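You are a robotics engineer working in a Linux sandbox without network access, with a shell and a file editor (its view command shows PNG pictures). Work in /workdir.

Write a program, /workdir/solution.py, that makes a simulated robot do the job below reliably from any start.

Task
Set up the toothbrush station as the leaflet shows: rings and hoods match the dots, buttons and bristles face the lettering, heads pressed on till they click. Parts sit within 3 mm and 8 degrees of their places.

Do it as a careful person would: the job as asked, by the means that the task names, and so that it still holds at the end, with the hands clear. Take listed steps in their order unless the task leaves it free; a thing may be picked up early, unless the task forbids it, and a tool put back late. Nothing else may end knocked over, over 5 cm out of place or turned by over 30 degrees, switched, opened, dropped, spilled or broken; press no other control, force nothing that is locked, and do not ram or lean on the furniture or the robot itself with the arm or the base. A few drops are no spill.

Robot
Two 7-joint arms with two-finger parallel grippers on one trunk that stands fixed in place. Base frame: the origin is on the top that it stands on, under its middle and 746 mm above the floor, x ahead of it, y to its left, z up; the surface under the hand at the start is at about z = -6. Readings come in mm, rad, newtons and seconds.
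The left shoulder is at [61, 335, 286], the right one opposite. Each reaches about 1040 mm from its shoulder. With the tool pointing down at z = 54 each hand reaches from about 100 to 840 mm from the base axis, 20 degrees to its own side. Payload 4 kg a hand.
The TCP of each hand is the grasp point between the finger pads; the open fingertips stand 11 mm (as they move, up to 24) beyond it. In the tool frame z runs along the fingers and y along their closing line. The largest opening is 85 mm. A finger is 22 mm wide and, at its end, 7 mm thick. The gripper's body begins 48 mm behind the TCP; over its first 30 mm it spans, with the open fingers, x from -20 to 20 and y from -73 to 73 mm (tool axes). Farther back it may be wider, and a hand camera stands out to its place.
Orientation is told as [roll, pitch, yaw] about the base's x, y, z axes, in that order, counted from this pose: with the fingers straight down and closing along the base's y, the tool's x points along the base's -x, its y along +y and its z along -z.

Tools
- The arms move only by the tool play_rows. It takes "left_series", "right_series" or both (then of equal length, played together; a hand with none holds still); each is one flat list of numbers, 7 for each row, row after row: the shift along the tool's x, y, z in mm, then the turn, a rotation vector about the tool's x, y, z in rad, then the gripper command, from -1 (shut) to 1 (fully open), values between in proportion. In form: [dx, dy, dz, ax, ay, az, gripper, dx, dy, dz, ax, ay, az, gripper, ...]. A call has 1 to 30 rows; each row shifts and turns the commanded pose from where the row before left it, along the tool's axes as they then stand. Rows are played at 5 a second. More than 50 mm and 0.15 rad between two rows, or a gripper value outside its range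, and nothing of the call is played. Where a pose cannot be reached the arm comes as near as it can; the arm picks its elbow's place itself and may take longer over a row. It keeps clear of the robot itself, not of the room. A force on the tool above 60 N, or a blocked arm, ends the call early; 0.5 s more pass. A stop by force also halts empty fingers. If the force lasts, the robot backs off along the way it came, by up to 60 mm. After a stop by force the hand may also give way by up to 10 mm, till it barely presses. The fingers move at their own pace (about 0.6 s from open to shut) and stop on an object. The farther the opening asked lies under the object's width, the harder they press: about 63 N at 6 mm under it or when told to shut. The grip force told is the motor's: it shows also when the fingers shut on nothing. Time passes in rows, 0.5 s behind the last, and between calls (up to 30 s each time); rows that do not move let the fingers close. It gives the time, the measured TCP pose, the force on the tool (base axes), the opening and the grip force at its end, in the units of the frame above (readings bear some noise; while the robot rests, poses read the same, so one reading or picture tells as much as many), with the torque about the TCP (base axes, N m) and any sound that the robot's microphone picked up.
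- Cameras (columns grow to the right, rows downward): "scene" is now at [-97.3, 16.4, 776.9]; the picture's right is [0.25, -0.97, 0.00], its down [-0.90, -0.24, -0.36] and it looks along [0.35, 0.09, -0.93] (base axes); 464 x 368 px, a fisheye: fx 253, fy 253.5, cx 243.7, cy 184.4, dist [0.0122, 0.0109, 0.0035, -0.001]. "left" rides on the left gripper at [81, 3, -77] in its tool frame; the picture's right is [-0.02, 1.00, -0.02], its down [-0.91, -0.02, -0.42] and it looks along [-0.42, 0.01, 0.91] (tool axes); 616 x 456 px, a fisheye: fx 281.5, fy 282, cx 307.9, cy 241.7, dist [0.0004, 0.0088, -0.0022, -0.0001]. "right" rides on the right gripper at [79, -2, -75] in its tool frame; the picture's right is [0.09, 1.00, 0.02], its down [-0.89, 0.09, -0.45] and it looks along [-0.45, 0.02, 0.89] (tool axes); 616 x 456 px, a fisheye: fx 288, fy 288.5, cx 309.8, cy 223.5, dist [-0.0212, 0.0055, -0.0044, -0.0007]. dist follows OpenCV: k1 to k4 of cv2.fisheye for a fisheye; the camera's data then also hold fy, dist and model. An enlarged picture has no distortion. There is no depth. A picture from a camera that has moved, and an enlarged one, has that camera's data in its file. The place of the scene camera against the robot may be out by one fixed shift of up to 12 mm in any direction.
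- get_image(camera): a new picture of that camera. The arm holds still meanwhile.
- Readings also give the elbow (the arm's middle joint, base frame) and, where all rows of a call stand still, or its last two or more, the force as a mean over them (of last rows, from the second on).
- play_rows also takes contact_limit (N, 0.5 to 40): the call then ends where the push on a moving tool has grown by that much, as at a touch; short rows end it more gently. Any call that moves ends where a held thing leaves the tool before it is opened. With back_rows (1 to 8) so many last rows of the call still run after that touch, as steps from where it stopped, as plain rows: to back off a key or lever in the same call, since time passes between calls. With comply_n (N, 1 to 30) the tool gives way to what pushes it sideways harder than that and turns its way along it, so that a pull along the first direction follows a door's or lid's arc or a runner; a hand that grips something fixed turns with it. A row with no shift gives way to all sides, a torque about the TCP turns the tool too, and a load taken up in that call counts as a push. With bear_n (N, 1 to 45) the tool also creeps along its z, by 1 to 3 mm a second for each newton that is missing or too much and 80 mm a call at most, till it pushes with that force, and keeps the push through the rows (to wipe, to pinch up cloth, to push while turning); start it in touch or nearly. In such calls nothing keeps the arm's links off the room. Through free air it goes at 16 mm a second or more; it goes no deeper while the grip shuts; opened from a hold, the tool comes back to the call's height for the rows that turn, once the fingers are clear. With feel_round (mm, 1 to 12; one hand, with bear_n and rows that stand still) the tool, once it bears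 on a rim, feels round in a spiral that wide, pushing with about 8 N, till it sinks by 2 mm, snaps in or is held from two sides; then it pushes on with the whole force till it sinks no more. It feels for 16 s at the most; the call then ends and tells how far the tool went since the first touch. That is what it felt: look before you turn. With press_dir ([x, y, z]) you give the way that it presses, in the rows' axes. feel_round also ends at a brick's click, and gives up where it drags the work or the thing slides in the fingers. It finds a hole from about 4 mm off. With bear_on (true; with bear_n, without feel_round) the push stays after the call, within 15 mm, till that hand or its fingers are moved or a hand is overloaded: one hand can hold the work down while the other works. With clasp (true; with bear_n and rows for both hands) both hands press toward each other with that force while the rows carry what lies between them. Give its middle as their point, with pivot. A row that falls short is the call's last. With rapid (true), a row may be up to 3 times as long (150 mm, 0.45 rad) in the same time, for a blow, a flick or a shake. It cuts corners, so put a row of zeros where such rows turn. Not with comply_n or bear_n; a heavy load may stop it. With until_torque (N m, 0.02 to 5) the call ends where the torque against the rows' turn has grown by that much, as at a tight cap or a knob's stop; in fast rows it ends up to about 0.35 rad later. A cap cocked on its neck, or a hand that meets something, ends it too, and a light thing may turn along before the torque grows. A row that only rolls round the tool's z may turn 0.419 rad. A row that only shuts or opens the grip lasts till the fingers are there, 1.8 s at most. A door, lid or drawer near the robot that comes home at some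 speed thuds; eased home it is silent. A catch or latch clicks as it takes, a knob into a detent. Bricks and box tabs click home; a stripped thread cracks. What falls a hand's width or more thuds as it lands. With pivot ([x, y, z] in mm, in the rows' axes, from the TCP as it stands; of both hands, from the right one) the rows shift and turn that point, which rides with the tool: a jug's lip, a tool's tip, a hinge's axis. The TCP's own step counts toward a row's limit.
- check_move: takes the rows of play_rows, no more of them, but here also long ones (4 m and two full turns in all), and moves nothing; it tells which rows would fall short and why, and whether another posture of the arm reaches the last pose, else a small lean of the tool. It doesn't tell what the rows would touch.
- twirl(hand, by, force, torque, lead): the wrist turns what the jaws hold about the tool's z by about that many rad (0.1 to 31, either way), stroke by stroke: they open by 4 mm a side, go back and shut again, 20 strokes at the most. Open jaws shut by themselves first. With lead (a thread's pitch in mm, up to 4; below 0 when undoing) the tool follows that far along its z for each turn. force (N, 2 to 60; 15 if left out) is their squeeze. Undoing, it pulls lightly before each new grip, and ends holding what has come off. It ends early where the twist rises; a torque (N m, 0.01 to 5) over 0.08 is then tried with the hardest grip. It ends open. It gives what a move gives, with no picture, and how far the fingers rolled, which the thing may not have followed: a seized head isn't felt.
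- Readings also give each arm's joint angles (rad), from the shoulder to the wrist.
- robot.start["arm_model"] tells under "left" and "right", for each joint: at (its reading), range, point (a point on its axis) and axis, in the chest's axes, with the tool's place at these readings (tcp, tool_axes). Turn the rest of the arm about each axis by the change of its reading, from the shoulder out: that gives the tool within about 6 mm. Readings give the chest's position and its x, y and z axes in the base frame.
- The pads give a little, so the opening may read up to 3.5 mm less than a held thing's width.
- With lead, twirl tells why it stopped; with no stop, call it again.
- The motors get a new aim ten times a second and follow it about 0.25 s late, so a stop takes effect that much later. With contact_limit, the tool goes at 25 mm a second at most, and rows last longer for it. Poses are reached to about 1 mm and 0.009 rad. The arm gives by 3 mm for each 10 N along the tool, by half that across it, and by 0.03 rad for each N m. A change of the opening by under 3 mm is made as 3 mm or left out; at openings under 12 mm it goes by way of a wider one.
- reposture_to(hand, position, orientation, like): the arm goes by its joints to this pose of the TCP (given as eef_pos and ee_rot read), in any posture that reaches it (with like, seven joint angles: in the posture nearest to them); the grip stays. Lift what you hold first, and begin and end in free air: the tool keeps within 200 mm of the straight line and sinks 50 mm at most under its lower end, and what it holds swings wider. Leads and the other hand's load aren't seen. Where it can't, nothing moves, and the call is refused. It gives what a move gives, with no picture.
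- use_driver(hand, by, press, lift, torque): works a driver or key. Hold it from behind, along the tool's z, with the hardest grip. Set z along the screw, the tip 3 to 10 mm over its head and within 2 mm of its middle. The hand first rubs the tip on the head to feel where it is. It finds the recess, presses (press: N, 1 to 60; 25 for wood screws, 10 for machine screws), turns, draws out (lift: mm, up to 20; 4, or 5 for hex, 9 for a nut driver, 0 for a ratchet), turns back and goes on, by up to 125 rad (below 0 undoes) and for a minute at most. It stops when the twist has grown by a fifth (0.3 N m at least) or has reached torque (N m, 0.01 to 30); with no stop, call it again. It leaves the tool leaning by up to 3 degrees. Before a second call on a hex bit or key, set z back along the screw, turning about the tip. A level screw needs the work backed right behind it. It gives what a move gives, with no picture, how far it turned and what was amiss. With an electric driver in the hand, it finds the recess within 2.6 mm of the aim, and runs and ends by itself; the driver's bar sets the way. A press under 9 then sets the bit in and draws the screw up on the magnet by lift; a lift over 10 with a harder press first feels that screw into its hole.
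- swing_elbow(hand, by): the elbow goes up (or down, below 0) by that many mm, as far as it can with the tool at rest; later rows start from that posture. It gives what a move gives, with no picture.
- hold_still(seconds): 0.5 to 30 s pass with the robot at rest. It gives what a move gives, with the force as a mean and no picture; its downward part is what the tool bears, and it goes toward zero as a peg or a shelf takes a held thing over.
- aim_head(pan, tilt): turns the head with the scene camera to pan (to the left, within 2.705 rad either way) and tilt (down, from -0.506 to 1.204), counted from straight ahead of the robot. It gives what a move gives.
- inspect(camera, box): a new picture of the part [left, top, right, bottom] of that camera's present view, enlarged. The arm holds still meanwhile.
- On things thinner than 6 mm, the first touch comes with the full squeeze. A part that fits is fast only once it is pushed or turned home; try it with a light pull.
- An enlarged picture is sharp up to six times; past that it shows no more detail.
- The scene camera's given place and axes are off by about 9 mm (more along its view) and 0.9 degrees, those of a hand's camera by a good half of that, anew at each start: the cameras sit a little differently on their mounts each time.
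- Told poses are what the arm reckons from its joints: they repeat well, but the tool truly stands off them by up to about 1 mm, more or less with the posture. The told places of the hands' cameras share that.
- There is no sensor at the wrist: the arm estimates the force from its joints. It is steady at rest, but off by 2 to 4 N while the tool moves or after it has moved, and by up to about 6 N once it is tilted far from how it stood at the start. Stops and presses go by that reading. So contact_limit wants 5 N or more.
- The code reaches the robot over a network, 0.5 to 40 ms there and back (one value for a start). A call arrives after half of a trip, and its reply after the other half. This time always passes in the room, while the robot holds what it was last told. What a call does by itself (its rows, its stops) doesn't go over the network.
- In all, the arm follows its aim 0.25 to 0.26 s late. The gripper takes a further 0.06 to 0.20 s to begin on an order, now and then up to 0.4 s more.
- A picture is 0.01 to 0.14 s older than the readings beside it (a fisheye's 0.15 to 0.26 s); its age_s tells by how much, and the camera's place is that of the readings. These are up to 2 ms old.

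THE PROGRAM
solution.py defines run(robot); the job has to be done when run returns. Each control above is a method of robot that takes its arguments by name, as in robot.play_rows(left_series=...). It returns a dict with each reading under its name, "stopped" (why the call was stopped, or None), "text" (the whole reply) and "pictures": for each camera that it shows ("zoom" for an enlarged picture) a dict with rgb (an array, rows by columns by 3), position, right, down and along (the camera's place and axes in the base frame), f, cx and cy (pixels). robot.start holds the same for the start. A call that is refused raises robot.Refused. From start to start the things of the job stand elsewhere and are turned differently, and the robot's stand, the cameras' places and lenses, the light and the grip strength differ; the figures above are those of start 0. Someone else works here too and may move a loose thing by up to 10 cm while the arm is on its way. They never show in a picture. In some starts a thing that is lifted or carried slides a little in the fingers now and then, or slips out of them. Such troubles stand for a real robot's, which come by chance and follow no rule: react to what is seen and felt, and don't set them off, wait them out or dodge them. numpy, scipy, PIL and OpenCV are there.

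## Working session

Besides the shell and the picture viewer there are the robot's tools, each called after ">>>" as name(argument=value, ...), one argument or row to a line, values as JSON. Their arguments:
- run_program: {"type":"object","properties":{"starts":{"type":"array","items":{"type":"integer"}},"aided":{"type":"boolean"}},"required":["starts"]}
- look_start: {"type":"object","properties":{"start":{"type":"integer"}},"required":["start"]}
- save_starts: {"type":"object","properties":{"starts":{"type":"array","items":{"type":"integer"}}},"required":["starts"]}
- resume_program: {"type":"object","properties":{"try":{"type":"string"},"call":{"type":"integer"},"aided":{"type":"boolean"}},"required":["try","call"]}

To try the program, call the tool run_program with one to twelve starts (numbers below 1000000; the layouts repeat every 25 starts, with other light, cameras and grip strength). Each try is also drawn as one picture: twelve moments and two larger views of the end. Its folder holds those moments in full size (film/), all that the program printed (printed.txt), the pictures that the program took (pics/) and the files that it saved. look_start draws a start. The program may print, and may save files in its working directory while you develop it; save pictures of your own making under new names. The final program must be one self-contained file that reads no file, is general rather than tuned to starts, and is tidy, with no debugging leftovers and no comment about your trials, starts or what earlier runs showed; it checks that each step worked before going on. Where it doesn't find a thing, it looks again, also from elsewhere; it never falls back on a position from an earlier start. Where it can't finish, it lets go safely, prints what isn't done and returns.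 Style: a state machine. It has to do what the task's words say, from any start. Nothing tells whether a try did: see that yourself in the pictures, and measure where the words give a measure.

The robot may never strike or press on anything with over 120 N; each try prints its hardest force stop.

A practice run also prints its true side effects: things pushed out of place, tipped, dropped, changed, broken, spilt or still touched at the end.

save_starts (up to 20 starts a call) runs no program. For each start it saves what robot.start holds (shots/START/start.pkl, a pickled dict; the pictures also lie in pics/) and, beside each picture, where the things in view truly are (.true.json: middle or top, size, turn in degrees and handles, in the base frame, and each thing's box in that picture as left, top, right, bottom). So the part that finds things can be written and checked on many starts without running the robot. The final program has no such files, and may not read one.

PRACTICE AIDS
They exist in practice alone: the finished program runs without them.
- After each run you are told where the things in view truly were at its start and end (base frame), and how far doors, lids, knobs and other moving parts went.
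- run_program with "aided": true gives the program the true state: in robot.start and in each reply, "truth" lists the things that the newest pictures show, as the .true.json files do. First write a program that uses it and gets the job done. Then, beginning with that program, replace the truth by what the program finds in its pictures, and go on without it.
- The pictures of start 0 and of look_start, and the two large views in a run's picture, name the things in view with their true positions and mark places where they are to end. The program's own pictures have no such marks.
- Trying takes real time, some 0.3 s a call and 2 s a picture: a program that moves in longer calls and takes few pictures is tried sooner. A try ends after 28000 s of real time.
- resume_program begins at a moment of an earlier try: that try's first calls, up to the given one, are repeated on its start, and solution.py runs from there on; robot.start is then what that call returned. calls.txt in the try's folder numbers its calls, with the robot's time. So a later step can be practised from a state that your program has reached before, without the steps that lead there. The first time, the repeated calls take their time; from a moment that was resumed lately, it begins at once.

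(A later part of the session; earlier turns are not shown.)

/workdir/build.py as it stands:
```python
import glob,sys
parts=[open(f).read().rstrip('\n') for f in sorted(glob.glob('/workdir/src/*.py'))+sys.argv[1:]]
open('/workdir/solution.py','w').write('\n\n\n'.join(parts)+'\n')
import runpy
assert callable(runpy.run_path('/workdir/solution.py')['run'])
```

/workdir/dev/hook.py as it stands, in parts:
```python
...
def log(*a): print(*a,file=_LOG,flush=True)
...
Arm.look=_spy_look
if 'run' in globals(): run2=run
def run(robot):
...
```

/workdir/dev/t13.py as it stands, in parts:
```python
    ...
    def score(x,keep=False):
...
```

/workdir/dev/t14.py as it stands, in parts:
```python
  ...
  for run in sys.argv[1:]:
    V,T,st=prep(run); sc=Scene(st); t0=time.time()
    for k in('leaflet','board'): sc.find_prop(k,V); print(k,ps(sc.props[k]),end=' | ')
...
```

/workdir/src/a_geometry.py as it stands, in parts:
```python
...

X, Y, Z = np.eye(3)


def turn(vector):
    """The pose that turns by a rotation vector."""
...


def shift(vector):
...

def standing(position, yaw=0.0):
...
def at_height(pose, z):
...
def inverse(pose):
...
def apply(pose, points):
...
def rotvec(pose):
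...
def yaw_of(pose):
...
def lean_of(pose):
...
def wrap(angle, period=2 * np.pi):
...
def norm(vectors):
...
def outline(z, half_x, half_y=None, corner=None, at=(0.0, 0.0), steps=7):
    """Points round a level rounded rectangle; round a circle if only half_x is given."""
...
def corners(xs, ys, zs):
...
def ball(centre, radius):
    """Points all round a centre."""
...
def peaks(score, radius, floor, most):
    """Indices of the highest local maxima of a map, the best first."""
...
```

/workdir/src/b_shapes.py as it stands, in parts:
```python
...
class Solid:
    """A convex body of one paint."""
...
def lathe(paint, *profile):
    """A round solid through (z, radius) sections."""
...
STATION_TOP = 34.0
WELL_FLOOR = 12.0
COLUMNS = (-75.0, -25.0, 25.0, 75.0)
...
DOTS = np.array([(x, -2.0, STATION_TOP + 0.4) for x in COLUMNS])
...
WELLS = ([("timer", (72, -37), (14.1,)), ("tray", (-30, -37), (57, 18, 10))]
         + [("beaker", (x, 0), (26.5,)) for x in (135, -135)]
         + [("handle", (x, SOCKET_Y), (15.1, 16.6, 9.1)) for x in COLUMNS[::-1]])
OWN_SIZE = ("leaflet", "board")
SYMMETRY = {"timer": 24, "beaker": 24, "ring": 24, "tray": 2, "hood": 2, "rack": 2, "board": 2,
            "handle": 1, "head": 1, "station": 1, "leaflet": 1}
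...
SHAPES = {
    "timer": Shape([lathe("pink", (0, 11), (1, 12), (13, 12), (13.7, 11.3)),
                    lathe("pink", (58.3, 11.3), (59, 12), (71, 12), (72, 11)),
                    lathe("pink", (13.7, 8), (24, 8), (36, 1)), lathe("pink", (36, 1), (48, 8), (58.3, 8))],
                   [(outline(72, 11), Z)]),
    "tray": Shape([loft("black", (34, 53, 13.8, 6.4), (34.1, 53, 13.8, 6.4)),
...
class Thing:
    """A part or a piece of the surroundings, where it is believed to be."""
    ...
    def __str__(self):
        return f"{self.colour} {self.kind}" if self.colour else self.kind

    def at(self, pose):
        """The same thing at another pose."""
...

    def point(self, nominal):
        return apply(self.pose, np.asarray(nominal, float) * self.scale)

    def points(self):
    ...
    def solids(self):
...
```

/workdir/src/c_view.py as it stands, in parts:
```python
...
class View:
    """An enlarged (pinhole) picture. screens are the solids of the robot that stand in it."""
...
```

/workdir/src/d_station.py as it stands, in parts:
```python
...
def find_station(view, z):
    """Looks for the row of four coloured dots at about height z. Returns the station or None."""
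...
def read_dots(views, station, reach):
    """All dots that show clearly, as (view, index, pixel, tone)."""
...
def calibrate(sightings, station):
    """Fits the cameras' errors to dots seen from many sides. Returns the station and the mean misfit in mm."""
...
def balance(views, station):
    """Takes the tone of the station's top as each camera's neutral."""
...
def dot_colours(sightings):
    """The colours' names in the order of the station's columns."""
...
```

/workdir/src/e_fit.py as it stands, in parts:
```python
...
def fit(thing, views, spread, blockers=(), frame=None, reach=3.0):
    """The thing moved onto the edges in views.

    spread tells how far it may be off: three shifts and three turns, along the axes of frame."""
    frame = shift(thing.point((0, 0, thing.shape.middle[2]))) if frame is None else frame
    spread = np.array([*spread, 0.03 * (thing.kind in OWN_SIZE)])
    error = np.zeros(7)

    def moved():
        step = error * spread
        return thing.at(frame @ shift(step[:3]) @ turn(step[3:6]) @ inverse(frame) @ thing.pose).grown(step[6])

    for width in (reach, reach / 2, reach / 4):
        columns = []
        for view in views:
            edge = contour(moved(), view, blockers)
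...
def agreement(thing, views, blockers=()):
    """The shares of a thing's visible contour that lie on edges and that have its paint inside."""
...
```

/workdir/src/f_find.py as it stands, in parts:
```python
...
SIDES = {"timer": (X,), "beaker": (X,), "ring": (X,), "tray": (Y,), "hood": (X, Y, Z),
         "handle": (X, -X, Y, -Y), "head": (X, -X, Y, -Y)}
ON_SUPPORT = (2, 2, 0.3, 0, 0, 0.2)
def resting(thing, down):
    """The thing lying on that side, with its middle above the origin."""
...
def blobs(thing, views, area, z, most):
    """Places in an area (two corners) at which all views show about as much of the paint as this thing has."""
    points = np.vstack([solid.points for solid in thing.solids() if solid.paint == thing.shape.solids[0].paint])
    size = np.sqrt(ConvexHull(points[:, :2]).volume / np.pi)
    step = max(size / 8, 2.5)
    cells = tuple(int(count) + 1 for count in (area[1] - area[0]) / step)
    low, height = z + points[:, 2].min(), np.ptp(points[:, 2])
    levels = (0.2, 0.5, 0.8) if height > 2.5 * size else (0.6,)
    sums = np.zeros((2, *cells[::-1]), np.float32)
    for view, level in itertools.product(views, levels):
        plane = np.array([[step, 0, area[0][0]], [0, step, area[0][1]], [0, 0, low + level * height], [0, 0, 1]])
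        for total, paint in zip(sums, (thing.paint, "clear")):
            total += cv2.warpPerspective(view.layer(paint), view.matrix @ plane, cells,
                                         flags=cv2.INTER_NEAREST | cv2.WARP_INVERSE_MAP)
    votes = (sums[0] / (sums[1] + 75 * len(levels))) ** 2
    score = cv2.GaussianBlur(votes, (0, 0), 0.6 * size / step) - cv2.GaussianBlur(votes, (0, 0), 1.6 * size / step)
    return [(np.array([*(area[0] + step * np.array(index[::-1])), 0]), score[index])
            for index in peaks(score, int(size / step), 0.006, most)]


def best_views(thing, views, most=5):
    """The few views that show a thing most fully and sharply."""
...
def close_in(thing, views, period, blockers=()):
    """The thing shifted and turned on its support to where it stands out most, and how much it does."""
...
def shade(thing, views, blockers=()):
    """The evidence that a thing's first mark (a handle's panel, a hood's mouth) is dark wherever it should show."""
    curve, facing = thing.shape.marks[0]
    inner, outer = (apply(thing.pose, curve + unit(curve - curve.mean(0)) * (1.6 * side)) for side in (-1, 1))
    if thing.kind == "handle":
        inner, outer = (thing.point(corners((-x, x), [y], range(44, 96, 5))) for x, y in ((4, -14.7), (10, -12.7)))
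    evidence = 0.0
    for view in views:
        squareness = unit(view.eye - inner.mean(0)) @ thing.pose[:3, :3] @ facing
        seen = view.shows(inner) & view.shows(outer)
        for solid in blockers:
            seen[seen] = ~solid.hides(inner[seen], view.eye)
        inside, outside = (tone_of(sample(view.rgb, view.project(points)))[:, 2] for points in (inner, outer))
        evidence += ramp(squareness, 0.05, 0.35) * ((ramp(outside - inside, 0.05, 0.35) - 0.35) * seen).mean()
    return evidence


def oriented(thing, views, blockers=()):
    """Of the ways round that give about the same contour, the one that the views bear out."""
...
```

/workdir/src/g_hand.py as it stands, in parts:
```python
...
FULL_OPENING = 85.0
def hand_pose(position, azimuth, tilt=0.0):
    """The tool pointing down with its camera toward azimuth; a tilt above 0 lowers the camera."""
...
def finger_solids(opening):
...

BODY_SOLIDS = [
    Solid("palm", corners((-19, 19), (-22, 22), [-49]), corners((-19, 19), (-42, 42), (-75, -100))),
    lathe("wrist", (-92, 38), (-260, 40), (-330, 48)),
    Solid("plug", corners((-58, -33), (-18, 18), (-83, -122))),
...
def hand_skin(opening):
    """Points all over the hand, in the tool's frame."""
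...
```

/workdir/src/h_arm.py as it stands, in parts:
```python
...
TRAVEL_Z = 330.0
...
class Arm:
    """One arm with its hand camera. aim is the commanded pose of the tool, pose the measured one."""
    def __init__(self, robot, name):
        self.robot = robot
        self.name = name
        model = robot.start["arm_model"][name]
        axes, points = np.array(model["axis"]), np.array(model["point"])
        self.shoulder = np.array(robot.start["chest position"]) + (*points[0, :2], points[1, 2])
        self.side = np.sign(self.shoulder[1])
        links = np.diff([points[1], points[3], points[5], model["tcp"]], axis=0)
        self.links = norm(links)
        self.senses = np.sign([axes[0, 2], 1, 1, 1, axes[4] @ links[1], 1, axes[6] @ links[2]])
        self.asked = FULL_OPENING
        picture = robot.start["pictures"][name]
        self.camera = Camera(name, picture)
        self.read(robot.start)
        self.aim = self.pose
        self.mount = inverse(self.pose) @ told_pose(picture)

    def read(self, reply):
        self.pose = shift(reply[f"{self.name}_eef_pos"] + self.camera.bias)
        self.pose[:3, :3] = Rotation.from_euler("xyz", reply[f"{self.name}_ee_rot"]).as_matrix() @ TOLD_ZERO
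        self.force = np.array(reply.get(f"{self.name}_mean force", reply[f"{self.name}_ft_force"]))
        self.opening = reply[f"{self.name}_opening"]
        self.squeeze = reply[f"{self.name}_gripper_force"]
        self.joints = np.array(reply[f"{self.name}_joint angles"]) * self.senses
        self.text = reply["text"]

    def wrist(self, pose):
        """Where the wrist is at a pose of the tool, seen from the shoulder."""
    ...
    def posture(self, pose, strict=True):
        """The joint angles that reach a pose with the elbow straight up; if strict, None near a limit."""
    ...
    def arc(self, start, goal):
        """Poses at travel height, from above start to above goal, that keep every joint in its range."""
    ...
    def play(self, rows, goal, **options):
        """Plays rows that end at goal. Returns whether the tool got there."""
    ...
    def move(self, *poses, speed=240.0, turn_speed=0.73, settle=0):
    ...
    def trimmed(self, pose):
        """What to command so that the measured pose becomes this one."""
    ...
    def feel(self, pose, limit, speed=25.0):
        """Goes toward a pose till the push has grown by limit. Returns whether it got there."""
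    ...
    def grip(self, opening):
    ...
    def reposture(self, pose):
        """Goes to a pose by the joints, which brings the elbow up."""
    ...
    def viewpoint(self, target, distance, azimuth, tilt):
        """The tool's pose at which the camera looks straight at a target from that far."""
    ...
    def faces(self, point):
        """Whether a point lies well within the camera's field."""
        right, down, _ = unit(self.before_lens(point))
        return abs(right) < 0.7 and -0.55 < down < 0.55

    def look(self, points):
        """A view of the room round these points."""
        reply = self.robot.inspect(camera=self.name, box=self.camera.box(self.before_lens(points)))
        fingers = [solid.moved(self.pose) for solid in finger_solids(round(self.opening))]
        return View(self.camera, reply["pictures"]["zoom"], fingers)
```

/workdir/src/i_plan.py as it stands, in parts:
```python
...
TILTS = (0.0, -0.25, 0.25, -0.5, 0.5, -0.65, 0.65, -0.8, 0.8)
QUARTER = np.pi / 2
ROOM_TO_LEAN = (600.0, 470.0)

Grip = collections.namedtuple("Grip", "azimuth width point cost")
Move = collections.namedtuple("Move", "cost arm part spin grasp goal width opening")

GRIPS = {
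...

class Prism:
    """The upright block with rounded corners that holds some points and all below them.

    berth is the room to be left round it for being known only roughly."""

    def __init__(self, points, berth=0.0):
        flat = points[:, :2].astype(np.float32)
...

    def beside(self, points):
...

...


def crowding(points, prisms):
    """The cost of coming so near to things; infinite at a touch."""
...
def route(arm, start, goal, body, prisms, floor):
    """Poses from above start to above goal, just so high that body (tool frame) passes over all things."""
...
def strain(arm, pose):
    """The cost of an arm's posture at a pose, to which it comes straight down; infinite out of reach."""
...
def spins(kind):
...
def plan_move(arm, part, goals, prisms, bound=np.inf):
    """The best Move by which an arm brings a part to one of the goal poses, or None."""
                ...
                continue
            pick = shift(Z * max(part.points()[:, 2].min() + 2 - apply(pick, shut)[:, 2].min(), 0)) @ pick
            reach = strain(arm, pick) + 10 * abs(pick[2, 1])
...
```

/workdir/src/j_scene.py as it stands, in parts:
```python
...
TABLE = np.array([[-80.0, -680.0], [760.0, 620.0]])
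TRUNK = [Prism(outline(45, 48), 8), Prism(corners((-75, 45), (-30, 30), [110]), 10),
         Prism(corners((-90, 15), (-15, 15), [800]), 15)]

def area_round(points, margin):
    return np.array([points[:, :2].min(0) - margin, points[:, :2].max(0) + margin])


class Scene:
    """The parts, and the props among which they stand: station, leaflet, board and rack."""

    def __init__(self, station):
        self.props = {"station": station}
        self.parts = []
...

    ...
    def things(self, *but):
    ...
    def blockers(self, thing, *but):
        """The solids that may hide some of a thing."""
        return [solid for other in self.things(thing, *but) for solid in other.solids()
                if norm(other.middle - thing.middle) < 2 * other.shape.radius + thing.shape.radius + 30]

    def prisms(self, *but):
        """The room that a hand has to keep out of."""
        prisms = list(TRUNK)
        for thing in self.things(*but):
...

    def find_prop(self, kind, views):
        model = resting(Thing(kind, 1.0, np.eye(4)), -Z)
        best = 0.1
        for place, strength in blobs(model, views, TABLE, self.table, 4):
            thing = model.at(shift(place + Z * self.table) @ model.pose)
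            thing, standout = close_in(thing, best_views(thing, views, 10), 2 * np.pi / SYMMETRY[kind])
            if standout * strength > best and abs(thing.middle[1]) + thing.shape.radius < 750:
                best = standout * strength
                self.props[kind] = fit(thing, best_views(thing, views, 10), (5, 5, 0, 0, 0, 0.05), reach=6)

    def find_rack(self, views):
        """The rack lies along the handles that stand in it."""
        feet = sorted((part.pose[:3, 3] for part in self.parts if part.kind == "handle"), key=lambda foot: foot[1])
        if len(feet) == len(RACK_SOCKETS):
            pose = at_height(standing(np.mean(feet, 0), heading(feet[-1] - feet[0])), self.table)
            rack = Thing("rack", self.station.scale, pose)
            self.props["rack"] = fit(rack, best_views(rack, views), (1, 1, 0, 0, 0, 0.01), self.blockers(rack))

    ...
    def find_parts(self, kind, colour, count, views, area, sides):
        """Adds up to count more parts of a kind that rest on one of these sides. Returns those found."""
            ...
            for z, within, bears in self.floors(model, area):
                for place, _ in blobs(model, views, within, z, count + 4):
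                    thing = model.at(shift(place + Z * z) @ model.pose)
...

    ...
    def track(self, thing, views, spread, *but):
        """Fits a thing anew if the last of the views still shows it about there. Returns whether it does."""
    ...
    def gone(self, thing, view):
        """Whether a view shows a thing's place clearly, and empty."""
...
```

View /workdir/pics/a.png

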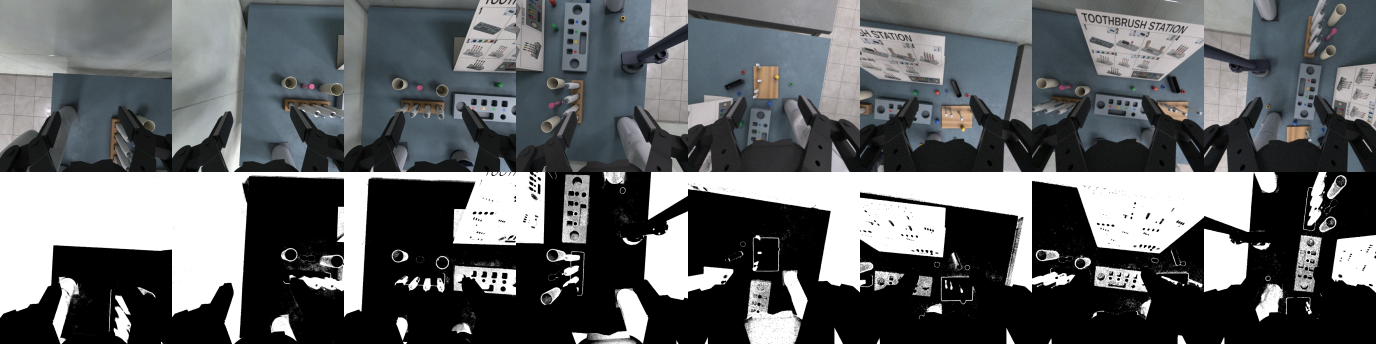

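```bash
cd /workdir && python - <<'E'
p='src/j_scene.py'; s=open(p).read()
a=s.index('TRUNK = ['); b=s.index('def area_round')
s=s[:a]+'''TRUNK = [lathe("foot", (-10, 50), (45, 50)), Solid("block", corners((-80, 50), (-35, 35), (45, 112))),
         Solid("mast", corners((-100, 25), (-25, 25), (112, 800)))]


'''+s[b:]
s=s.replace('''    def __init__(self, station):
''','''    def __init__(self, station, shoulders):
        self.robot = TRUNK + [lathe("arm", (-300, 55), (55, 55)).moved(shift(shoulder)) for shoulder in shoulders]
''')
s=s.replace('''        return [solid for other in self.things(thing, *but) for solid in other.solids()
                if norm(other.middle - thing.middle) < 2 * other.shape.radius + thing.shape.radius + 30]
''','''        near = [other for other in self.things(thing, *but)
                if norm(other.middle - thing.middle) < 2 * other.shape.radius + thing.shape.radius + 60]
        return self.robot + [solid for other in near for solid in other.solids()]
''')
s=s.replace('prisms = list(TRUNK)','prisms = [Prism(solid.points, 5) for solid in self.robot]')
a=s.index('    def find_prop'); b=s.index('    def find_rack')
s=s[:a]+'''    def find_prop(self, kind, views):
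        """Finds the board, the largest wooden thing, or the leaflet, which stands beyond the station."""
        model = resting(Thing(kind, 1.0, np.eye(4)), -Z)
        if kind == "board":
            places = blobs(model, views, TABLE, self.table, 1)
        else:
            places = self.station.point(corners((-270, -90, 90, 270), (240, 400), [0])) * (1, 1, 0)
        best = 0.35
        for place in places:
            thing = model.at(shift(place + Z * self.table) @ model.pose)
            thing, standout = close_in(thing, best_views(thing, views, 12), 2 * np.pi / SYMMETRY[kind])
            if standout > best:
                best = standout
                self.props[kind] = fit(thing, best_views(thing, views, 12), (5, 5, 0, 0, 0, 0.05), reach=6)

'''+s[b:]
s=s.replace('for place, _ in blobs(','for place in blobs(')
open(p,'w').write(s)
p='src/f_find.py'; s=open(p).read()
s=s.replace('''    return [(np.array([*(area[0] + step * np.array(index[::-1])), 0]), score[index])
            for index in peaks(score, int(size / step), 0.006, most)]''','''    return [np.r_[area[0] + step * np.array(index[::-1]), 0] for index in peaks(score, int(size / step), 0.006, most)]''')
open(p,'w').write(s)
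p='src/h_arm.py'; s=open(p).read()
s=s.replace('''        fingers = [solid.moved(self.pose) for solid in finger_solids(round(self.opening))]
        return View(self.camera, reply["pictures"]["zoom"], fingers)''','''        hand = [solid.moved(self.pose) for solid in (PALM, *finger_solids(round(self.opening)))]
        return View(self.camera, reply["pictures"]["zoom"], hand)''')
s=s.replace('abs(right) < 0.7 and -0.55 < down < 0.55','abs(right) < 0.64 and abs(down) < 0.5')
s=s.replace('''        self.text = reply["text"]
''','''        self.text = reply["text"]
        self.clicks += "click" in self.text.lower()
''').replace('''        self.asked = FULL_OPENING
''','''        self.asked = FULL_OPENING
        self.clicks = 0
''')
open(p,'w').write(s)
p='src/g_hand.py'; s=open(p).read()
s=s.replace('''BODY_SOLIDS = [
    Solid("palm", corners((-19, 19), (-22, 22), [-49]), corners((-19, 19), (-42, 42), (-75, -100))),
''','''PALM = Solid("palm", corners((-19, 19), (-22, 22), [-49]), corners((-19, 19), (-42, 42), (-75, -100)))
BODY_SOLIDS = [
    PALM,
''')
open(p,'w').write(s)
E
cat > src/k_job.py <<'E'
# ---------------------------------------------------------------- the job

STEPS = (("timer", "tray"), ("beaker",), ("handle",), ("ring",), ("head",), ("hood",))
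# How far a part goes into or over its host, and how far under its width the fingers are told to shut.
ENTRY = {"timer": 22, "tray": 22, "beaker": 22, "handle": 22, "ring": 33, "head": 24, "hood": 27.5}
SQUEEZE = {"timer": 5, "tray": 5, "beaker": 5, "handle": 8, "ring": 4, "head": 11, "hood": 4}
# Camera places over one half of the table (x, y, azimuth) and round a spot (distance, azimuth, tilt).
LOOKOUTS = ((170, 460, QUARTER), (430, 410, 0.0), (410, 130, 0.0), (170, 110, -QUARTER))
CLOSE_LOOKS = ((330, -2.6, -0.1), (380, -QUARTER, 0.2), (290, -0.2, -0.42), (320, 1.2, -0.1))
TILES = corners((70, 320, 570), (-510, -255, 0, 255, 510), [20])
NEARBY = (2, 2, 1, 0.004, 0.004, 0.15)
IN_HAND = (3, 0.3, 3, 0.01, 0.15, 0.02)
MOST_TRIES = 6

State = enum.Enum("State", "PREPARE SURVEY CHOOSE APPROACH GRASP LIFT CARRY AIM INSERT PRESS RELEASE VERIFY "
                           "SEARCH RECOVER INSPECT FINISH DONE")


class Seat:
    """A part's place: at an offset in the frame of the station or of the part in the seat below."""

    def __init__(self, kind, offset, colour=None, below=None, after=None):
        self.kind = kind
        self.offset = offset
        self.colour = colour
        self.below = below
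        self.after = after or below
        self.part = None
        self.tries = 0

    def __str__(self):
        return f"{self.colour} {self.kind}" if self.colour else self.kind

    @property
    def ready(self):
        return self.part is None and self.tries < MOST_TRIES and (self.after is None or self.after.part is not None)

    def takes(self, part):
        return (part.kind, part.colour) == (self.kind, self.colour)


def seats_for(colours):
    """All seats in the leaflet's order, for the dots' colours from left to right."""
    wells = [Seat(kind, (*at, WELL_FLOOR)) for kind, at, _ in WELLS]
    handles = [seat for seat in wells if seat.kind == "handle"]
    rings = [Seat("ring", (0, 0, 128), colours[COLUMNS.index(seat.offset[0])], seat) for seat in handles]
    heads = [Seat("head", (0, 0, 137), None, ring.below, ring) for ring in rings]
    hoods = [Seat("hood", (0, -4.25, 50), ring.colour, head) for ring, head in zip(rings, heads)]
    return wells + rings + heads + hoods


class Job:
    """The state machine. Each state is the method of its name, which returns the next state."""

    def __init__(self, robot):
        self.robot = robot
        self.arms = [Arm(robot, name) for name in ("left", "right")]
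        self.scene = None
        self.seats = []
        self.seat = None        # the seat that is being filled
        self.move = None        # the planned Move of a part
        self.held = None        # the part's pose in the tool's frame while it is gripped
        self.place = None       # the tool's pose that puts the part into its seat
        self.lost = []          # parts that are no longer where they were
        self.surveys = 0
        self.halts = 0
        self.misses = 0

    def run(self):
        state = State.PREPARE
        while state is not State.DONE:
            try:
                state = getattr(self, state.name.lower())()
            except (Halted, self.robot.Refused):
                self.halts += 1
                state = State.RECOVER if self.halts < 12 else State.DONE

    # -------- helpers

    def idle(self, arm):
        return self.arms[arm is self.arms[0]]

    def parking(self, arm):
        middle = self.scene.station.middle[1] if self.scene else 0.0
        return hand_pose((260, np.clip(middle + arm.side * 400, -500, 420), 350), 0)

    def park(self, arm):
        goal = self.parking(arm)
        if norm((arm.aim - goal)[:3].ravel()) > 3:
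            arm.move(at_height(arm.aim, TRAVEL_Z))
            arm.reposture(goal)

    def travel(self, arm, goal, *but):
        """Brings the tool over all things to above a goal."""
        if np.abs(arm.joints - arm.posture(arm.aim, strict=False)).max() > 0.5:
            arm.move(at_height(arm.aim, TRAVEL_Z))
            arm.reposture(arm.aim)
        body = hand_skin(round(max(arm.opening, arm.asked)))[::3]
        for part in but:
            body = np.vstack([body, apply(self.held, part.shape.points)])
        arm.move(*route(arm, arm.aim, goal, body, self.scene.prisms(*but)[len(self.scene.robot):], 100), settle=2)

    def look_round(self, arm, spot, radius):
        """Views of a spot from several sides."""
        views = []
        for distance, azimuth, tilt in CLOSE_LOOKS:
            pose = arm.viewpoint(spot, distance, arm.side * azimuth, tilt)
            if self.scene:
                pose = arm.viewpoint(spot, distance + 50, arm.side * azimuth, tilt)
                if crowding(apply(pose, hand_skin(round(FULL_OPENING))), self.scene.prisms()) > 0:
                    continue
            if strain(arm, pose) < np.inf:
                arm.move(*arm.arc(arm.aim, pose), pose, settle=2)
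                views.append(arm.look(ball(spot, radius)))
        return views

    def loose(self):
        return [part for part in self.scene.parts if all(seat.part is not part for seat in self.seats)]

    def missing(self):
        """How many parts of each (kind, colour) are still to be found."""
        return (collections.Counter((seat.kind, seat.colour) for seat in self.seats)
                - collections.Counter((part.kind, part.colour) for part in self.scene.parts))

    def find_missing(self, views, area, fallen):
        for (kind, colour), count in sorted(self.missing().items(), key=lambda item: -SHAPES[item[0][0]].radius):
            sides = (-Z, *SIDES[kind]) if fallen or kind == "hood" else (-Z,)
            self.scene.find_parts(kind, colour, count, views, area, sides)
            if kind == "handle" and "rack" not in self.scene.props:
                self.scene.find_rack(views)

    def lose(self, part):
        self.scene.parts.remove(part)
        self.lost.append(part)
        return State.SEARCH

    def host(self, seat):
        return seat.below.part if seat.below else self.scene.station

    def goal(self, seat, host):
        facing = self.scene.station if seat.kind == "head" else host
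        return standing(host.point(seat.offset), yaw_of(facing.pose))

    def plan(self, parts, goals, *but):
        """The best Move of one of the parts to one of the goals."""
        best = None
        for part, arm in sorted(itertools.product(parts, self.arms), key=lambda pair: -pair[1].side * pair[0].middle[1]):
            prisms = self.scene.prisms(part, *but) + [Prism(outline(800, 100, at=self.parking(self.idle(arm))[:2, 3]))]
            best = plan_move(arm, part, goals, prisms, best.cost if best else np.inf) or best
        return best

    def holding(self):
        return self.move.arm.opening > max(self.move.arm.asked + 1, self.move.width - 5)

    # -------- states

    def prepare(self):
        for arm in self.arms:
            arm.move(at_height(arm.aim, max(arm.aim[2, 3], 310)),
                     shift((320, arm.shoulder[1], 350) - arm.aim[:3, 3]) @ arm.aim)
        self.robot.aim_head(pan=0.0, tilt=1.05)
        for arm in self.arms:
            arm.reposture(self.parking(arm))
        return State.SURVEY

    def survey(self):
        """Both hands look over the table. The first time, the station's dots show how their cameras sit."""
        self.surveys += 1
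        views, station = [], self.scene and self.scene.station
        for arm in self.arms:
            for x, y, azimuth in LOOKOUTS:
                spot = np.array([x, arm.side * y, 0.0])
                pose = arm.viewpoint(spot, 440, arm.side * azimuth, -0.42)
                arm.move(*arm.arc(arm.aim, pose), pose, settle=2)
                views.append(arm.look(ball(spot, 400)))
                station = station or find_station(views[-1], STATION_TOP - 5)
                views += [arm.look(tile + corners((-150, 150), (-150, 150), [0])) for tile in TILES if arm.faces(tile)]
            if station and not self.scene:
                views += self.look_round(arm, station.point(DOTS.mean(0)), 115)
            self.park(arm)
        if not self.scene:
            for reach in (20, 5):
                sightings = read_dots(views, station, reach)
                station, misfit = calibrate(sightings, station)
            balance(views, station)
            self.scene = Scene(station, [arm.shoulder for arm in self.arms])
            self.seats = seats_for(dot_colours(sightings))
        for kind in OWN_SIZE:
            self.scene.find_prop(kind, views)
        for fallen in (False, True):
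            self.find_missing(views, TABLE, fallen)
        return State.CHOOSE

    def choose(self):
        """Takes the next seat in the leaflet's order and plans how to fill it."""
        for kinds in STEPS:
            for self.seat in (seat for seat in self.seats if seat.kind in kinds and seat.ready):
                host = self.host(self.seat)
                goals = [self.goal(self.seat, host) @ spin for spin in spins(self.seat.kind)]
                self.move = self.plan(filter(self.seat.takes, self.loose()), goals, *[host] * (self.seat.kind == "hood"))
                if self.move:
                    self.seat.tries += 1
                    return State.APPROACH
        return State.INSPECT

    def approach(self):
        """Comes down over the part, looking twice whether it and its neighbours are still there."""
        arm, part = self.move.arm, self.move.part
        self.park(self.idle(arm))
        arm.asked = self.move.opening
        self.travel(arm, self.move.pick)
        views = [arm.look(ball(part.middle, 120))]
        for other in self.loose():
            if self.scene.gone(other, views[0]):
                return self.lose(other)
        self.scene.track(part, views, ON_SUPPORT)
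        arm.move(shift(Z * self.move.clearance) @ self.move.pick, speed=100, settle=2)
        views.append(arm.look(ball(part.middle, part.shape.radius + 12)))
        return State.GRASP if self.scene.track(part, views, NEARBY) else self.lose(part)

    def grasp(self):
        arm, part = self.move.arm, self.move.part
        pick = self.move.pick
        above = shift(Z * self.move.clearance) @ pick
        arm.move(arm.trimmed(above), speed=50)
        arm.feel(pick, 8)
        if (arm.pose - pick)[2, 3] < 3:
            arm.grip(self.move.width - SQUEEZE[part.kind])
            if self.holding() and arm.opening < self.move.width + 1.5:
                self.held = centred(inverse(arm.pose) @ part.pose @ self.move.spin, self.move.grasp)
                self.misses = 0
                return State.LIFT
            arm.grip(self.move.opening)
        arm.move(above, speed=60)
        return self.lose(part)

    def lift(self):
        arm, part = self.move.arm, self.move.part
        rack = self.scene.props.get("rack")
        if part.kind == "handle" and rack and Prism(rack.points()).beside(part.middle) < 0:
            self.loosen(arm, part, rack)
        arm.move(shift(Z * 30) @ arm.aim, speed=40)
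        return State.CARRY if self.holding() else State.RECOVER

    def loosen(self, arm, handle, rack):
        """A handle that stands askew jams in its socket: it is turned square while it is pressed down and rocked."""
        askew = wrap(yaw_of(handle.pose) - yaw_of(rack.pose), np.pi)
        twist = -askew if abs(askew) < 0.91 else -wrap(askew, QUARTER)
        if abs(twist) < 0.1:
            return
        pivot, start = shift(handle.point((0, 0, 9))), arm.aim
        count = 8 * int(abs(twist) / 0.09 + 1)
        arm.move(shift(Z * -11) @ start, speed=15)
        poses = [shift(Z * -11) @ pivot @ turn(rack.pose[:3, 0] * 0.06 * np.sin(index * np.pi / 4))
                 @ turn(Z * twist * index / count) @ inverse(pivot) @ start for index in range(1, count + 1)]
        arm.move(*poses)
        arm.move(shift(Z * 11) @ arm.aim, speed=30)

    def carry(self):
        arm, part = self.move.arm, self.move.part
        self.place = self.move.goal @ inverse(self.held)
        self.travel(arm, self.place, part)
        return State.AIM if self.holding() else State.RECOVER

    def aim(self):
        """Hovers over the seat and sees how the part hangs in the fingers and where its host stands."""
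        arm, part, host = self.move.arm, self.move.part, self.host(self.seat)
        entry = ENTRY[part.kind] * part.scale
        arm.move(shift(Z * (entry + 20)) @ self.place, speed=100, settle=2)
        part.pose = arm.pose @ self.held
        view = arm.look(np.vstack([ball(part.middle, part.shape.radius + 5), ball(self.move.goal[:3, 3] + Z * 10, 38)]))
        seen = fit(part, [view], IN_HAND, frame=arm.pose)
        self.seen = seen, agreement(part, [view]), agreement(seen, [view])
        found = fit(host, [view], (1.5, 1.5, 0.5, 0, 0, 0.002 if host.kind == "station" else 0.05), self.scene.blockers(host))
        self.found = found, agreement(found, [view], self.scene.blockers(host))
        goal = self.goal(self.seat, found) @ inverse(self.goal(self.seat, host)) @ self.move.goal
        self.place = goal @ inverse(self.held)
        return State.INSERT

    def insert(self):
        arm, part = self.move.arm, self.move.part
        arm.move(arm.trimmed(shift(Z * (ENTRY[part.kind] * part.scale + 5)) @ self.place), speed=50)
        arm.feel(shift(Z * -6) @ self.place, 8)
        if (arm.pose - self.place)[2, 3] < (10 if part.kind == "head" else 3.5):
            return State.PRESS if part.kind == "head" else State.RELEASE
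        self.misses += 1
        return State.AIM if self.misses < 3 else State.RELEASE

    def press(self):
        arm = self.move.arm
        for force in (15, 30, 44):
            arm.play([np.zeros(6)] * 6, arm.aim, bear_n=force)
            arm.aim = arm.pose
        return State.RELEASE

    def release(self):
        arm, part = self.move.arm, self.move.part
        part.pose = self.place @ self.held
        arm.grip(self.move.width + 7)
        self.held = None
        arm.move(shift(Z * (part.points()[:, 2].max() + 12 - lowest_point(arm.pose, arm.asked))) @ arm.aim,
                 speed=80, settle=2)
        return State.VERIFY

    def verify(self):
        arm, part = self.move.arm, self.move.part
        view = arm.look(ball(part.middle, part.shape.radius + 18))
        self.scene.track(part, [view], NEARBY)
        self.seat.part = part
        return State.CHOOSE

    def search(self):
        """Looks round where parts were last seen."""
        while self.lost:
            spot = self.lost.pop().middle * (1, 1, 0)
            arm = self.arms[int(spot[1] < self.scene.station.middle[1])]
            self.park(self.idle(arm))
            arm.move(at_height(arm.aim, TRAVEL_Z))
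            arm.asked = FULL_OPENING
            self.find_missing(self.look_round(arm, spot, 170), area_round(spot[None], 170), True)
        return State.SURVEY if self.missing() and self.surveys < 3 else State.CHOOSE

    def recover(self):
        return State.FINISH

    def inspect(self):
        return State.FINISH

    def finish(self):
        for arm in self.arms:
            self.park(arm)
        return State.DONE


def run(robot):
    Job(robot).run()
E
python - <<'E'
p='/workdir/src/i_plan.py'; s=open(p).read()
s=s.replace('''Move = collections.namedtuple("Move", "cost arm part spin grasp goal width opening")
''','')
s=s.replace('''class Prism:''','''class Move(collections.namedtuple("Move", "cost arm part spin grasp goal width opening")):
    """How a part gets to a goal pose. grasp is the tool's pose in the part's frame, turned by the symmetry spin."""

    @property
    def pick(self):
        return self.part.pose @ self.spin @ self.grasp

    @property
    def clearance(self):
        """How far above the pick the open fingers are clear of the part."""
        return self.part.points()[:, 2].max() + 8 - lowest_point(self.pick, self.opening)


def centred(held, grasp):
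    """A part's pose in the tool's frame once the pads have squared it and brought it to their middle."""
    planned = inverse(grasp)
    return shift((held - planned)[:3, 3] * (1, 0, 1)) @ planned


class Prism:''')
open(p,'w').write(s)
p='/workdir/src/g_hand.py'; s=open(p).read()
s+='''

def lowest_point(pose, opening):
    return apply(pose, hand_skin(round(opening)))[:, 2].min()
'''
open(p,'w').write(s)
p='/workdir/src/e_fit.py'; s=open(p).read()
s=s.replace('''    error = np.zeros(7)
''','''    if SYMMETRY[thing.kind] > 2 and abs(thing.pose[:3, 2] @ frame[:3, 2]) > 0.9:
        spread[5] = 0
    error = np.zeros(7)
''')
open(p,'w').write(s)
p='/workdir/dev/hook.py'; s=open(p).read()
s=s.replace("if 'run' in globals(): run2=run","""def _ps(P): return '(%.1f %.1f %.1f | %.1f° lean %.1f°)'%(*P[:3,3],np.degrees(yaw_of(P)),np.degrees(lean_of(P)))
_J=[None]
def _vs(th):
    c=[t for t in (_J[0].robot.truth or []) if t['name'].endswith(str(th))]
    if not c: return ''
    t=min(c,key=lambda t:norm(th.middle-t['centre']))
    if norm(th.middle-t['centre'])>20 and th.kind in('head','handle','beaker'): return ''
    return ' TRUTH-err %s %.1f° tilt %s'%(np.round(th.middle-t['centre'],1),np.degrees(wrap(yaw_of(th.pose)-np.radians(t['yaw']),2*np.pi/SYMMETRY[th.kind]))*(SYMMETRY[th.kind]<3),t['tilt'])
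def _wrap(name):
    f=getattr(Job,name)
    def g(self):
        _J[0]=self
        for a in self.arms: a.tag=name.upper()+(' '+self.move.part.kind if self.move else '')
        log('>>',name.upper(),'#%d'%_N[0]); t=time.process_time()
        try: r=f(self)
        except Exception as e: log('!! EXC',type(e).__name__,[l for l in str(e).split('\\n') if not l.startswith(('t:','left_','right_','chest','head pan'))]); raise
        m=self.move
        if name in('survey','search'):
            for th in self.scene.things() if self.scene else (): log(' =',th,_ps(th.pose),'%.3f'%th.scale,_vs(th))
            if self.scene and self.missing(): log('!! missing',dict(self.missing()))
        if name=='choose' and m: log('==',m.part,m.arm.name,'cost %.1f'%m.cost,'tilt %.2f %.2f'%(np.pi-lean_of(m.pick),np.pi-lean_of(m.goal@m.grasp)),'w %.1f'%m.width,m.opening,'grasp',m.grasp[:3,3],_ps(m.part.pose),'cpu %.1f'%(time.process_time()-t))
        if name=='aim' and hasattr(self,'seen'):
            s,a0,a1=self.seen; D=inverse(m.arm.pose)@s.pose; H=self.held
            log(' * inhand',m.part,'foot',(D-H)[:3,3],'rot',np.degrees(rotvec(D@inverse(H))),np.array(a0),np.array(a1),_vs(m.part))
            f_,a=self.found; h=self.host(self.seat); log(' * host',h,(f_.pose-h.pose)[:3,3],'%.1f°'%np.degrees(yaw_of(f_.pose)-yaw_of(h.pose)),np.array(a),_vs(f_))
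        if name in('insert','press'): log(' *',name,m.part,(m.arm.pose-self.place)[:3,3],r.name,'clicks',m.arm.clicks)
        if name in('choose','aim','press','inspect','search','recover'):
            R=self.robot; self.robot=None
            for a in self.arms: a.robot=None
            try: open('job%04d_%s.pkl'%(_N[0],r.name),'wb').write(_dumps(self))
            finally:
                self.robot=R
                for a in self.arms: a.robot=R
        return r
    setattr(Job,name,g)
import io
class _P(pickle.Pickler):
    def persistent_id(s,o):
        if isinstance(o,type) and globals().get(o.__name__) is o: return o.__name__
class _U(pickle.Unpickler):
    def persistent_load(s,n): return globals()[n]
def _dumps(o): b=io.BytesIO(); _P(b).dump(o); return b.getvalue()
if 'Job' in globals():
    for _s in State:
        if hasattr(Job,_s.name.lower()): _wrap(_s.name.lower())
    _track=Scene.track
    def _tr(self,th,*a,**k):
        P=th.pose; r=_track(self,th,*a,**k); log(' * track',th,r,(th.pose-P)[:3,3],'%.1f°'%np.degrees(wrap(yaw_of(th.pose)-yaw_of(P))),np.array(getattr(self,'last',0)),_vs(th)); return r
    Scene.track=_tr
if 'run' in globals(): run2=run""")
open(p,'w').write(s)
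E
cd /workdir && sed -i 's/sc=Scene(st)/sc=Scene(st,[(61,335,286),(61,-335,286)])/' dev/t14.py && (cd dev; python t14.py 016_start26) && python build.py dev/hook.py; rm -f log.txt
```

```text
016_start26 70 48 0.16 [ 277.04 -155.39   -2.24] 1.005 [-2.0] ('red', 'yellow', 'green', 'blue')
leaflet (548 -213 -97° s0.954) | board (218 -502 88° s1.031) |  handle 0.1/-2° 0.5/-2° 0.9/0° 0.3/1° 0.98>0.36 | beaker 1.3 1.5 1.25>0.00 | timer 0.8 1.24>0.00 | tray 0.4/0° 1.02>0.51 | head 0.5/-0° 30.4/-22° 169.9/-14° 90.5/-8° 0.95>0.00 |red hood 1.0/2° 1.16>0.45 |yellow hood 1.2/-84° 1.08>0.55 |green hood 1.2/0° 1.24>0.54 |blue hood 0.6/-1° 1.15>0.60 |red ring 1.1 1.23>0.38 |yellow ring 1.8 0.93>0.35 |green ring 1.2 1.21>0.34 |blue ring 1.0 1.35>0.27 | 26s
```

```bash
cd /workdir && python - <<'E'
p='src/f_find.py'; s=open(p).read()
a=s.index('    if thing.kind == "handle":\n        twists')
s=s[:a]+'''    if thing.kind == "handle":
        twists = [turn(Z * angle) for angle in np.arange(12) * np.pi / 6]
    elif thing.kind == "hood":
        twists = [turn(X * flip) @ turn(Z * angle) for flip in (0, np.pi) for angle in (0, QUARTER)]
    else:
        return thing
    middle = shift(thing.shape.middle)
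    options = []
    for twist in twists:
        option = thing.at(thing.pose @ middle @ twist @ inverse(middle))
        option.pose = shift(Z * (thing.bottom - option.bottom)) @ option.pose
        options.append(fit(option, views, ON_SUPPORT, blockers))
    return max(options, key=lambda option: shade(option, views, blockers) + 4 * agreement(option, views, blockers)[0])
'''
open(p,'w').write(s)
p='src/b_shapes.py'; s=open(p).read()
s=s.replace('''    def point(self, nominal):''','''    @property
    def bottom(self):
        return self.points()[:, 2].min()

    @property
    def top(self):
        return self.points()[:, 2].max()

    def point(self, nominal):''')
open(p,'w').write(s)
p='src/i_plan.py'; s=open(p).read()
s=s.replace('QUARTER = np.pi / 2\n','').replace('part.points()[:, 2].max()','part.top').replace('part.points()[:, 2].min()','part.bottom')
open(p,'w').write(s)
p='src/a_geometry.py'; s=open(p).read()
s=s.replace('X, Y, Z = np.eye(3)\n','X, Y, Z = np.eye(3)\nQUARTER = np.pi / 2\n')
open(p,'w').write(s)
p='src/k_job.py'; s=open(p).read()
s=s.replace('part.points()[:, 2].max()','part.top')
s=s.replace('''        return State.GRASP if self.scene.track(part, views, NEARBY) else self.lose(part)
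''','''        if part.kind == "hood":
            part.pose = oriented(part, views, self.scene.blockers(part)).pose
        if not self.scene.track(part, views, NEARBY):
            return self.lose(part)
        return State.GRASP if norm(rotvec(inverse(arm.pose) @ self.move.pick)) < 0.3 else State.CHOOSE
''')
open(p,'w').write(s)
E
python build.py dev/hook.py; rm -f log.txt
```

```text
(no output)
```

>>> run_program(
  starts=[28,26],
  aided=true,
)

```text
start 28: the program ran to its end; ended at 361 s after 240 calls; force stops 0; side effects: tb handle1 is still touched; picture: runs/017_start28/film.png
truly, at the start (base frame, mm): toothbrush handle middle [270.0, 347.0, 78.0], turned 2.0 degrees; red ring middle [385.0, -374.0, 2.0], turned -33.0 degrees; red hood middle [125.0, -417.0, 11.0], turned -162.0 degrees; toothbrush handle middle [261.0, 296.0, 78.0], turned -14.0 degrees; yellow ring middle [405.0, -512.0, 2.0], turned -131.0 degrees; yellow hood middle [241.0, -332.0, 21.0], turned -86.0 degrees; toothbrush handle middle [252.0, 244.0, 78.0], turned -177.0 degrees; green ring middle [515.0, -394.0, 2.0], turned 11.0 degrees; green hood middle [108.0, -139.0, 11.0], turned 119.0 degrees; toothbrush handle middle [242.0, 193.0, 78.0], turned -19.0 degrees; blue ring middle [323.0, -556.0, 2.0], turned 160.0 degrees; blue hood middle [377.0, -324.0, 11.0], turned -83.0 degrees; rinsing beaker middle [103.0, 224.0, 34.0], turned 131.0 degrees; rinsing beaker middle [351.0, 235.0, 34.0], turned -23.0 degrees; floss tray middle [11.0, -199.0, 14.0], turned -109.0 degrees; sand timer middle [456.0, 294.0, 31.0], turned -102.0 degrees
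truly, at the end (base frame, mm): toothbrush handle middle [291.0, -84.0, 84.0], turned -98.0 degrees; red ring middle [385.0, -374.0, 2.0], turned -33.0 degrees; red hood middle [125.0, -417.0, 11.0], turned -162.0 degrees; toothbrush handle middle [260.0, 296.0, 276.0], turned -10.0 degrees; yellow ring middle [405.0, -512.0, 2.0], turned -131.0 degrees; yellow hood middle [241.0, -332.0, 21.0], turned -86.0 degrees; toothbrush handle middle [251.0, 244.0, 78.0], turned -179.0 degrees; green ring middle [515.0, -394.0, 2.0], turned 11.0 degrees; green hood middle [108.0, -139.0, 11.0], turned 119.0 degrees; toothbrush handle middle [284.0, -130.0, 84.0], turned -99.0 degrees; blue ring middle [323.0, -556.0, 2.0], turned 160.0 degrees; blue hood middle [377.0, -324.0, 11.0], turned -83.0 degrees; rinsing beaker middle [291.0, 66.0, 45.0], turned 102.0 degrees; rinsing beaker middle [251.0, -181.0, 45.0], turned -77.0 degrees; floss tray middle [240.0, -31.0, 35.0], turned -99.0 degrees; sand timer middle [226.0, -118.0, 42.0], turned -171.0 degrees

start 26: the program ran to its end; ended at 298 s after 203 calls; force stops 0; side effects: tb handle0 is still touched; picture: runs/017_start26/film.png
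truly, at the start (base frame, mm): toothbrush handle middle [320.0, 260.0, 85.0], turned 82.0 degrees; red ring middle [362.0, -560.0, 2.0], turned -165.0 degrees; red hood middle [388.0, -364.0, 12.0], turned 164.0 degrees; toothbrush handle middle [312.0, 204.0, 85.0], turned 28.0 degrees; yellow hood middle [151.0, -524.0, 23.0], turned -131.0 degrees; toothbrush handle middle [305.0, 148.0, 85.0], turned -5.0 degrees; green ring middle [56.0, -476.0, 2.0], turned 131.0 degrees; green hood middle [389.0, -228.0, 12.0], turned -145.0 degrees; toothbrush handle middle [297.0, 92.0, 85.0], turned 82.0 degrees; blue ring middle [394.0, -425.0, 2.0], turned -150.0 degrees; blue hood middle [199.0, -358.0, 12.0], turned 49.0 degrees; rinsing beaker middle [437.0, 271.0, 37.0], turned -148.0 degrees; rinsing beaker middle [390.0, 73.0, 37.0], turned -105.0 degrees; floss tray middle [409.0, -485.0, 15.0], turned -158.0 degrees; sand timer middle [411.0, 176.0, 34.0], turned -159.0 degrees; brush head middle [277.0, -417.0, 47.0], turned -78.0 degrees
truly, at the end (base frame, mm): toothbrush handle middle [319.0, 259.0, 289.0], turned 83.0 degrees; red ring middle [362.0, -560.0, 2.0], turned -165.0 degrees; red hood middle [388.0, -364.0, 12.0], turned 164.0 degrees; toothbrush handle middle [313.0, 203.0, 85.0], turned 25.0 degrees; yellow hood middle [151.0, -524.0, 23.0], turned -131.0 degrees; toothbrush handle middle [294.0, -234.0, 91.0], turned -105.0 degrees; green ring middle [56.0, -476.0, 2.0], turned 131.0 degrees; green hood middle [389.0, -228.0, 12.0], turned -145.0 degrees; toothbrush handle middle [298.0, 92.0, 85.0], turned 82.0 degrees; blue ring middle [394.0, -425.0, 2.0], turned -150.0 degrees; blue hood middle [199.0, -358.0, 12.0], turned 49.0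 degrees; rinsing beaker middle [258.0, -290.0, 49.0], turned 159.0 degrees; rinsing beaker middle [297.0, -22.0, 49.0], turned -128.0 degrees; floss tray middle [245.0, -120.0, 27.0], turned -99.0 degrees; sand timer middle [230.0, -222.0, 46.0], turned 147.0 degrees; brush head middle [277.0, -417.0, 47.0], turned -78.0 degrees
```

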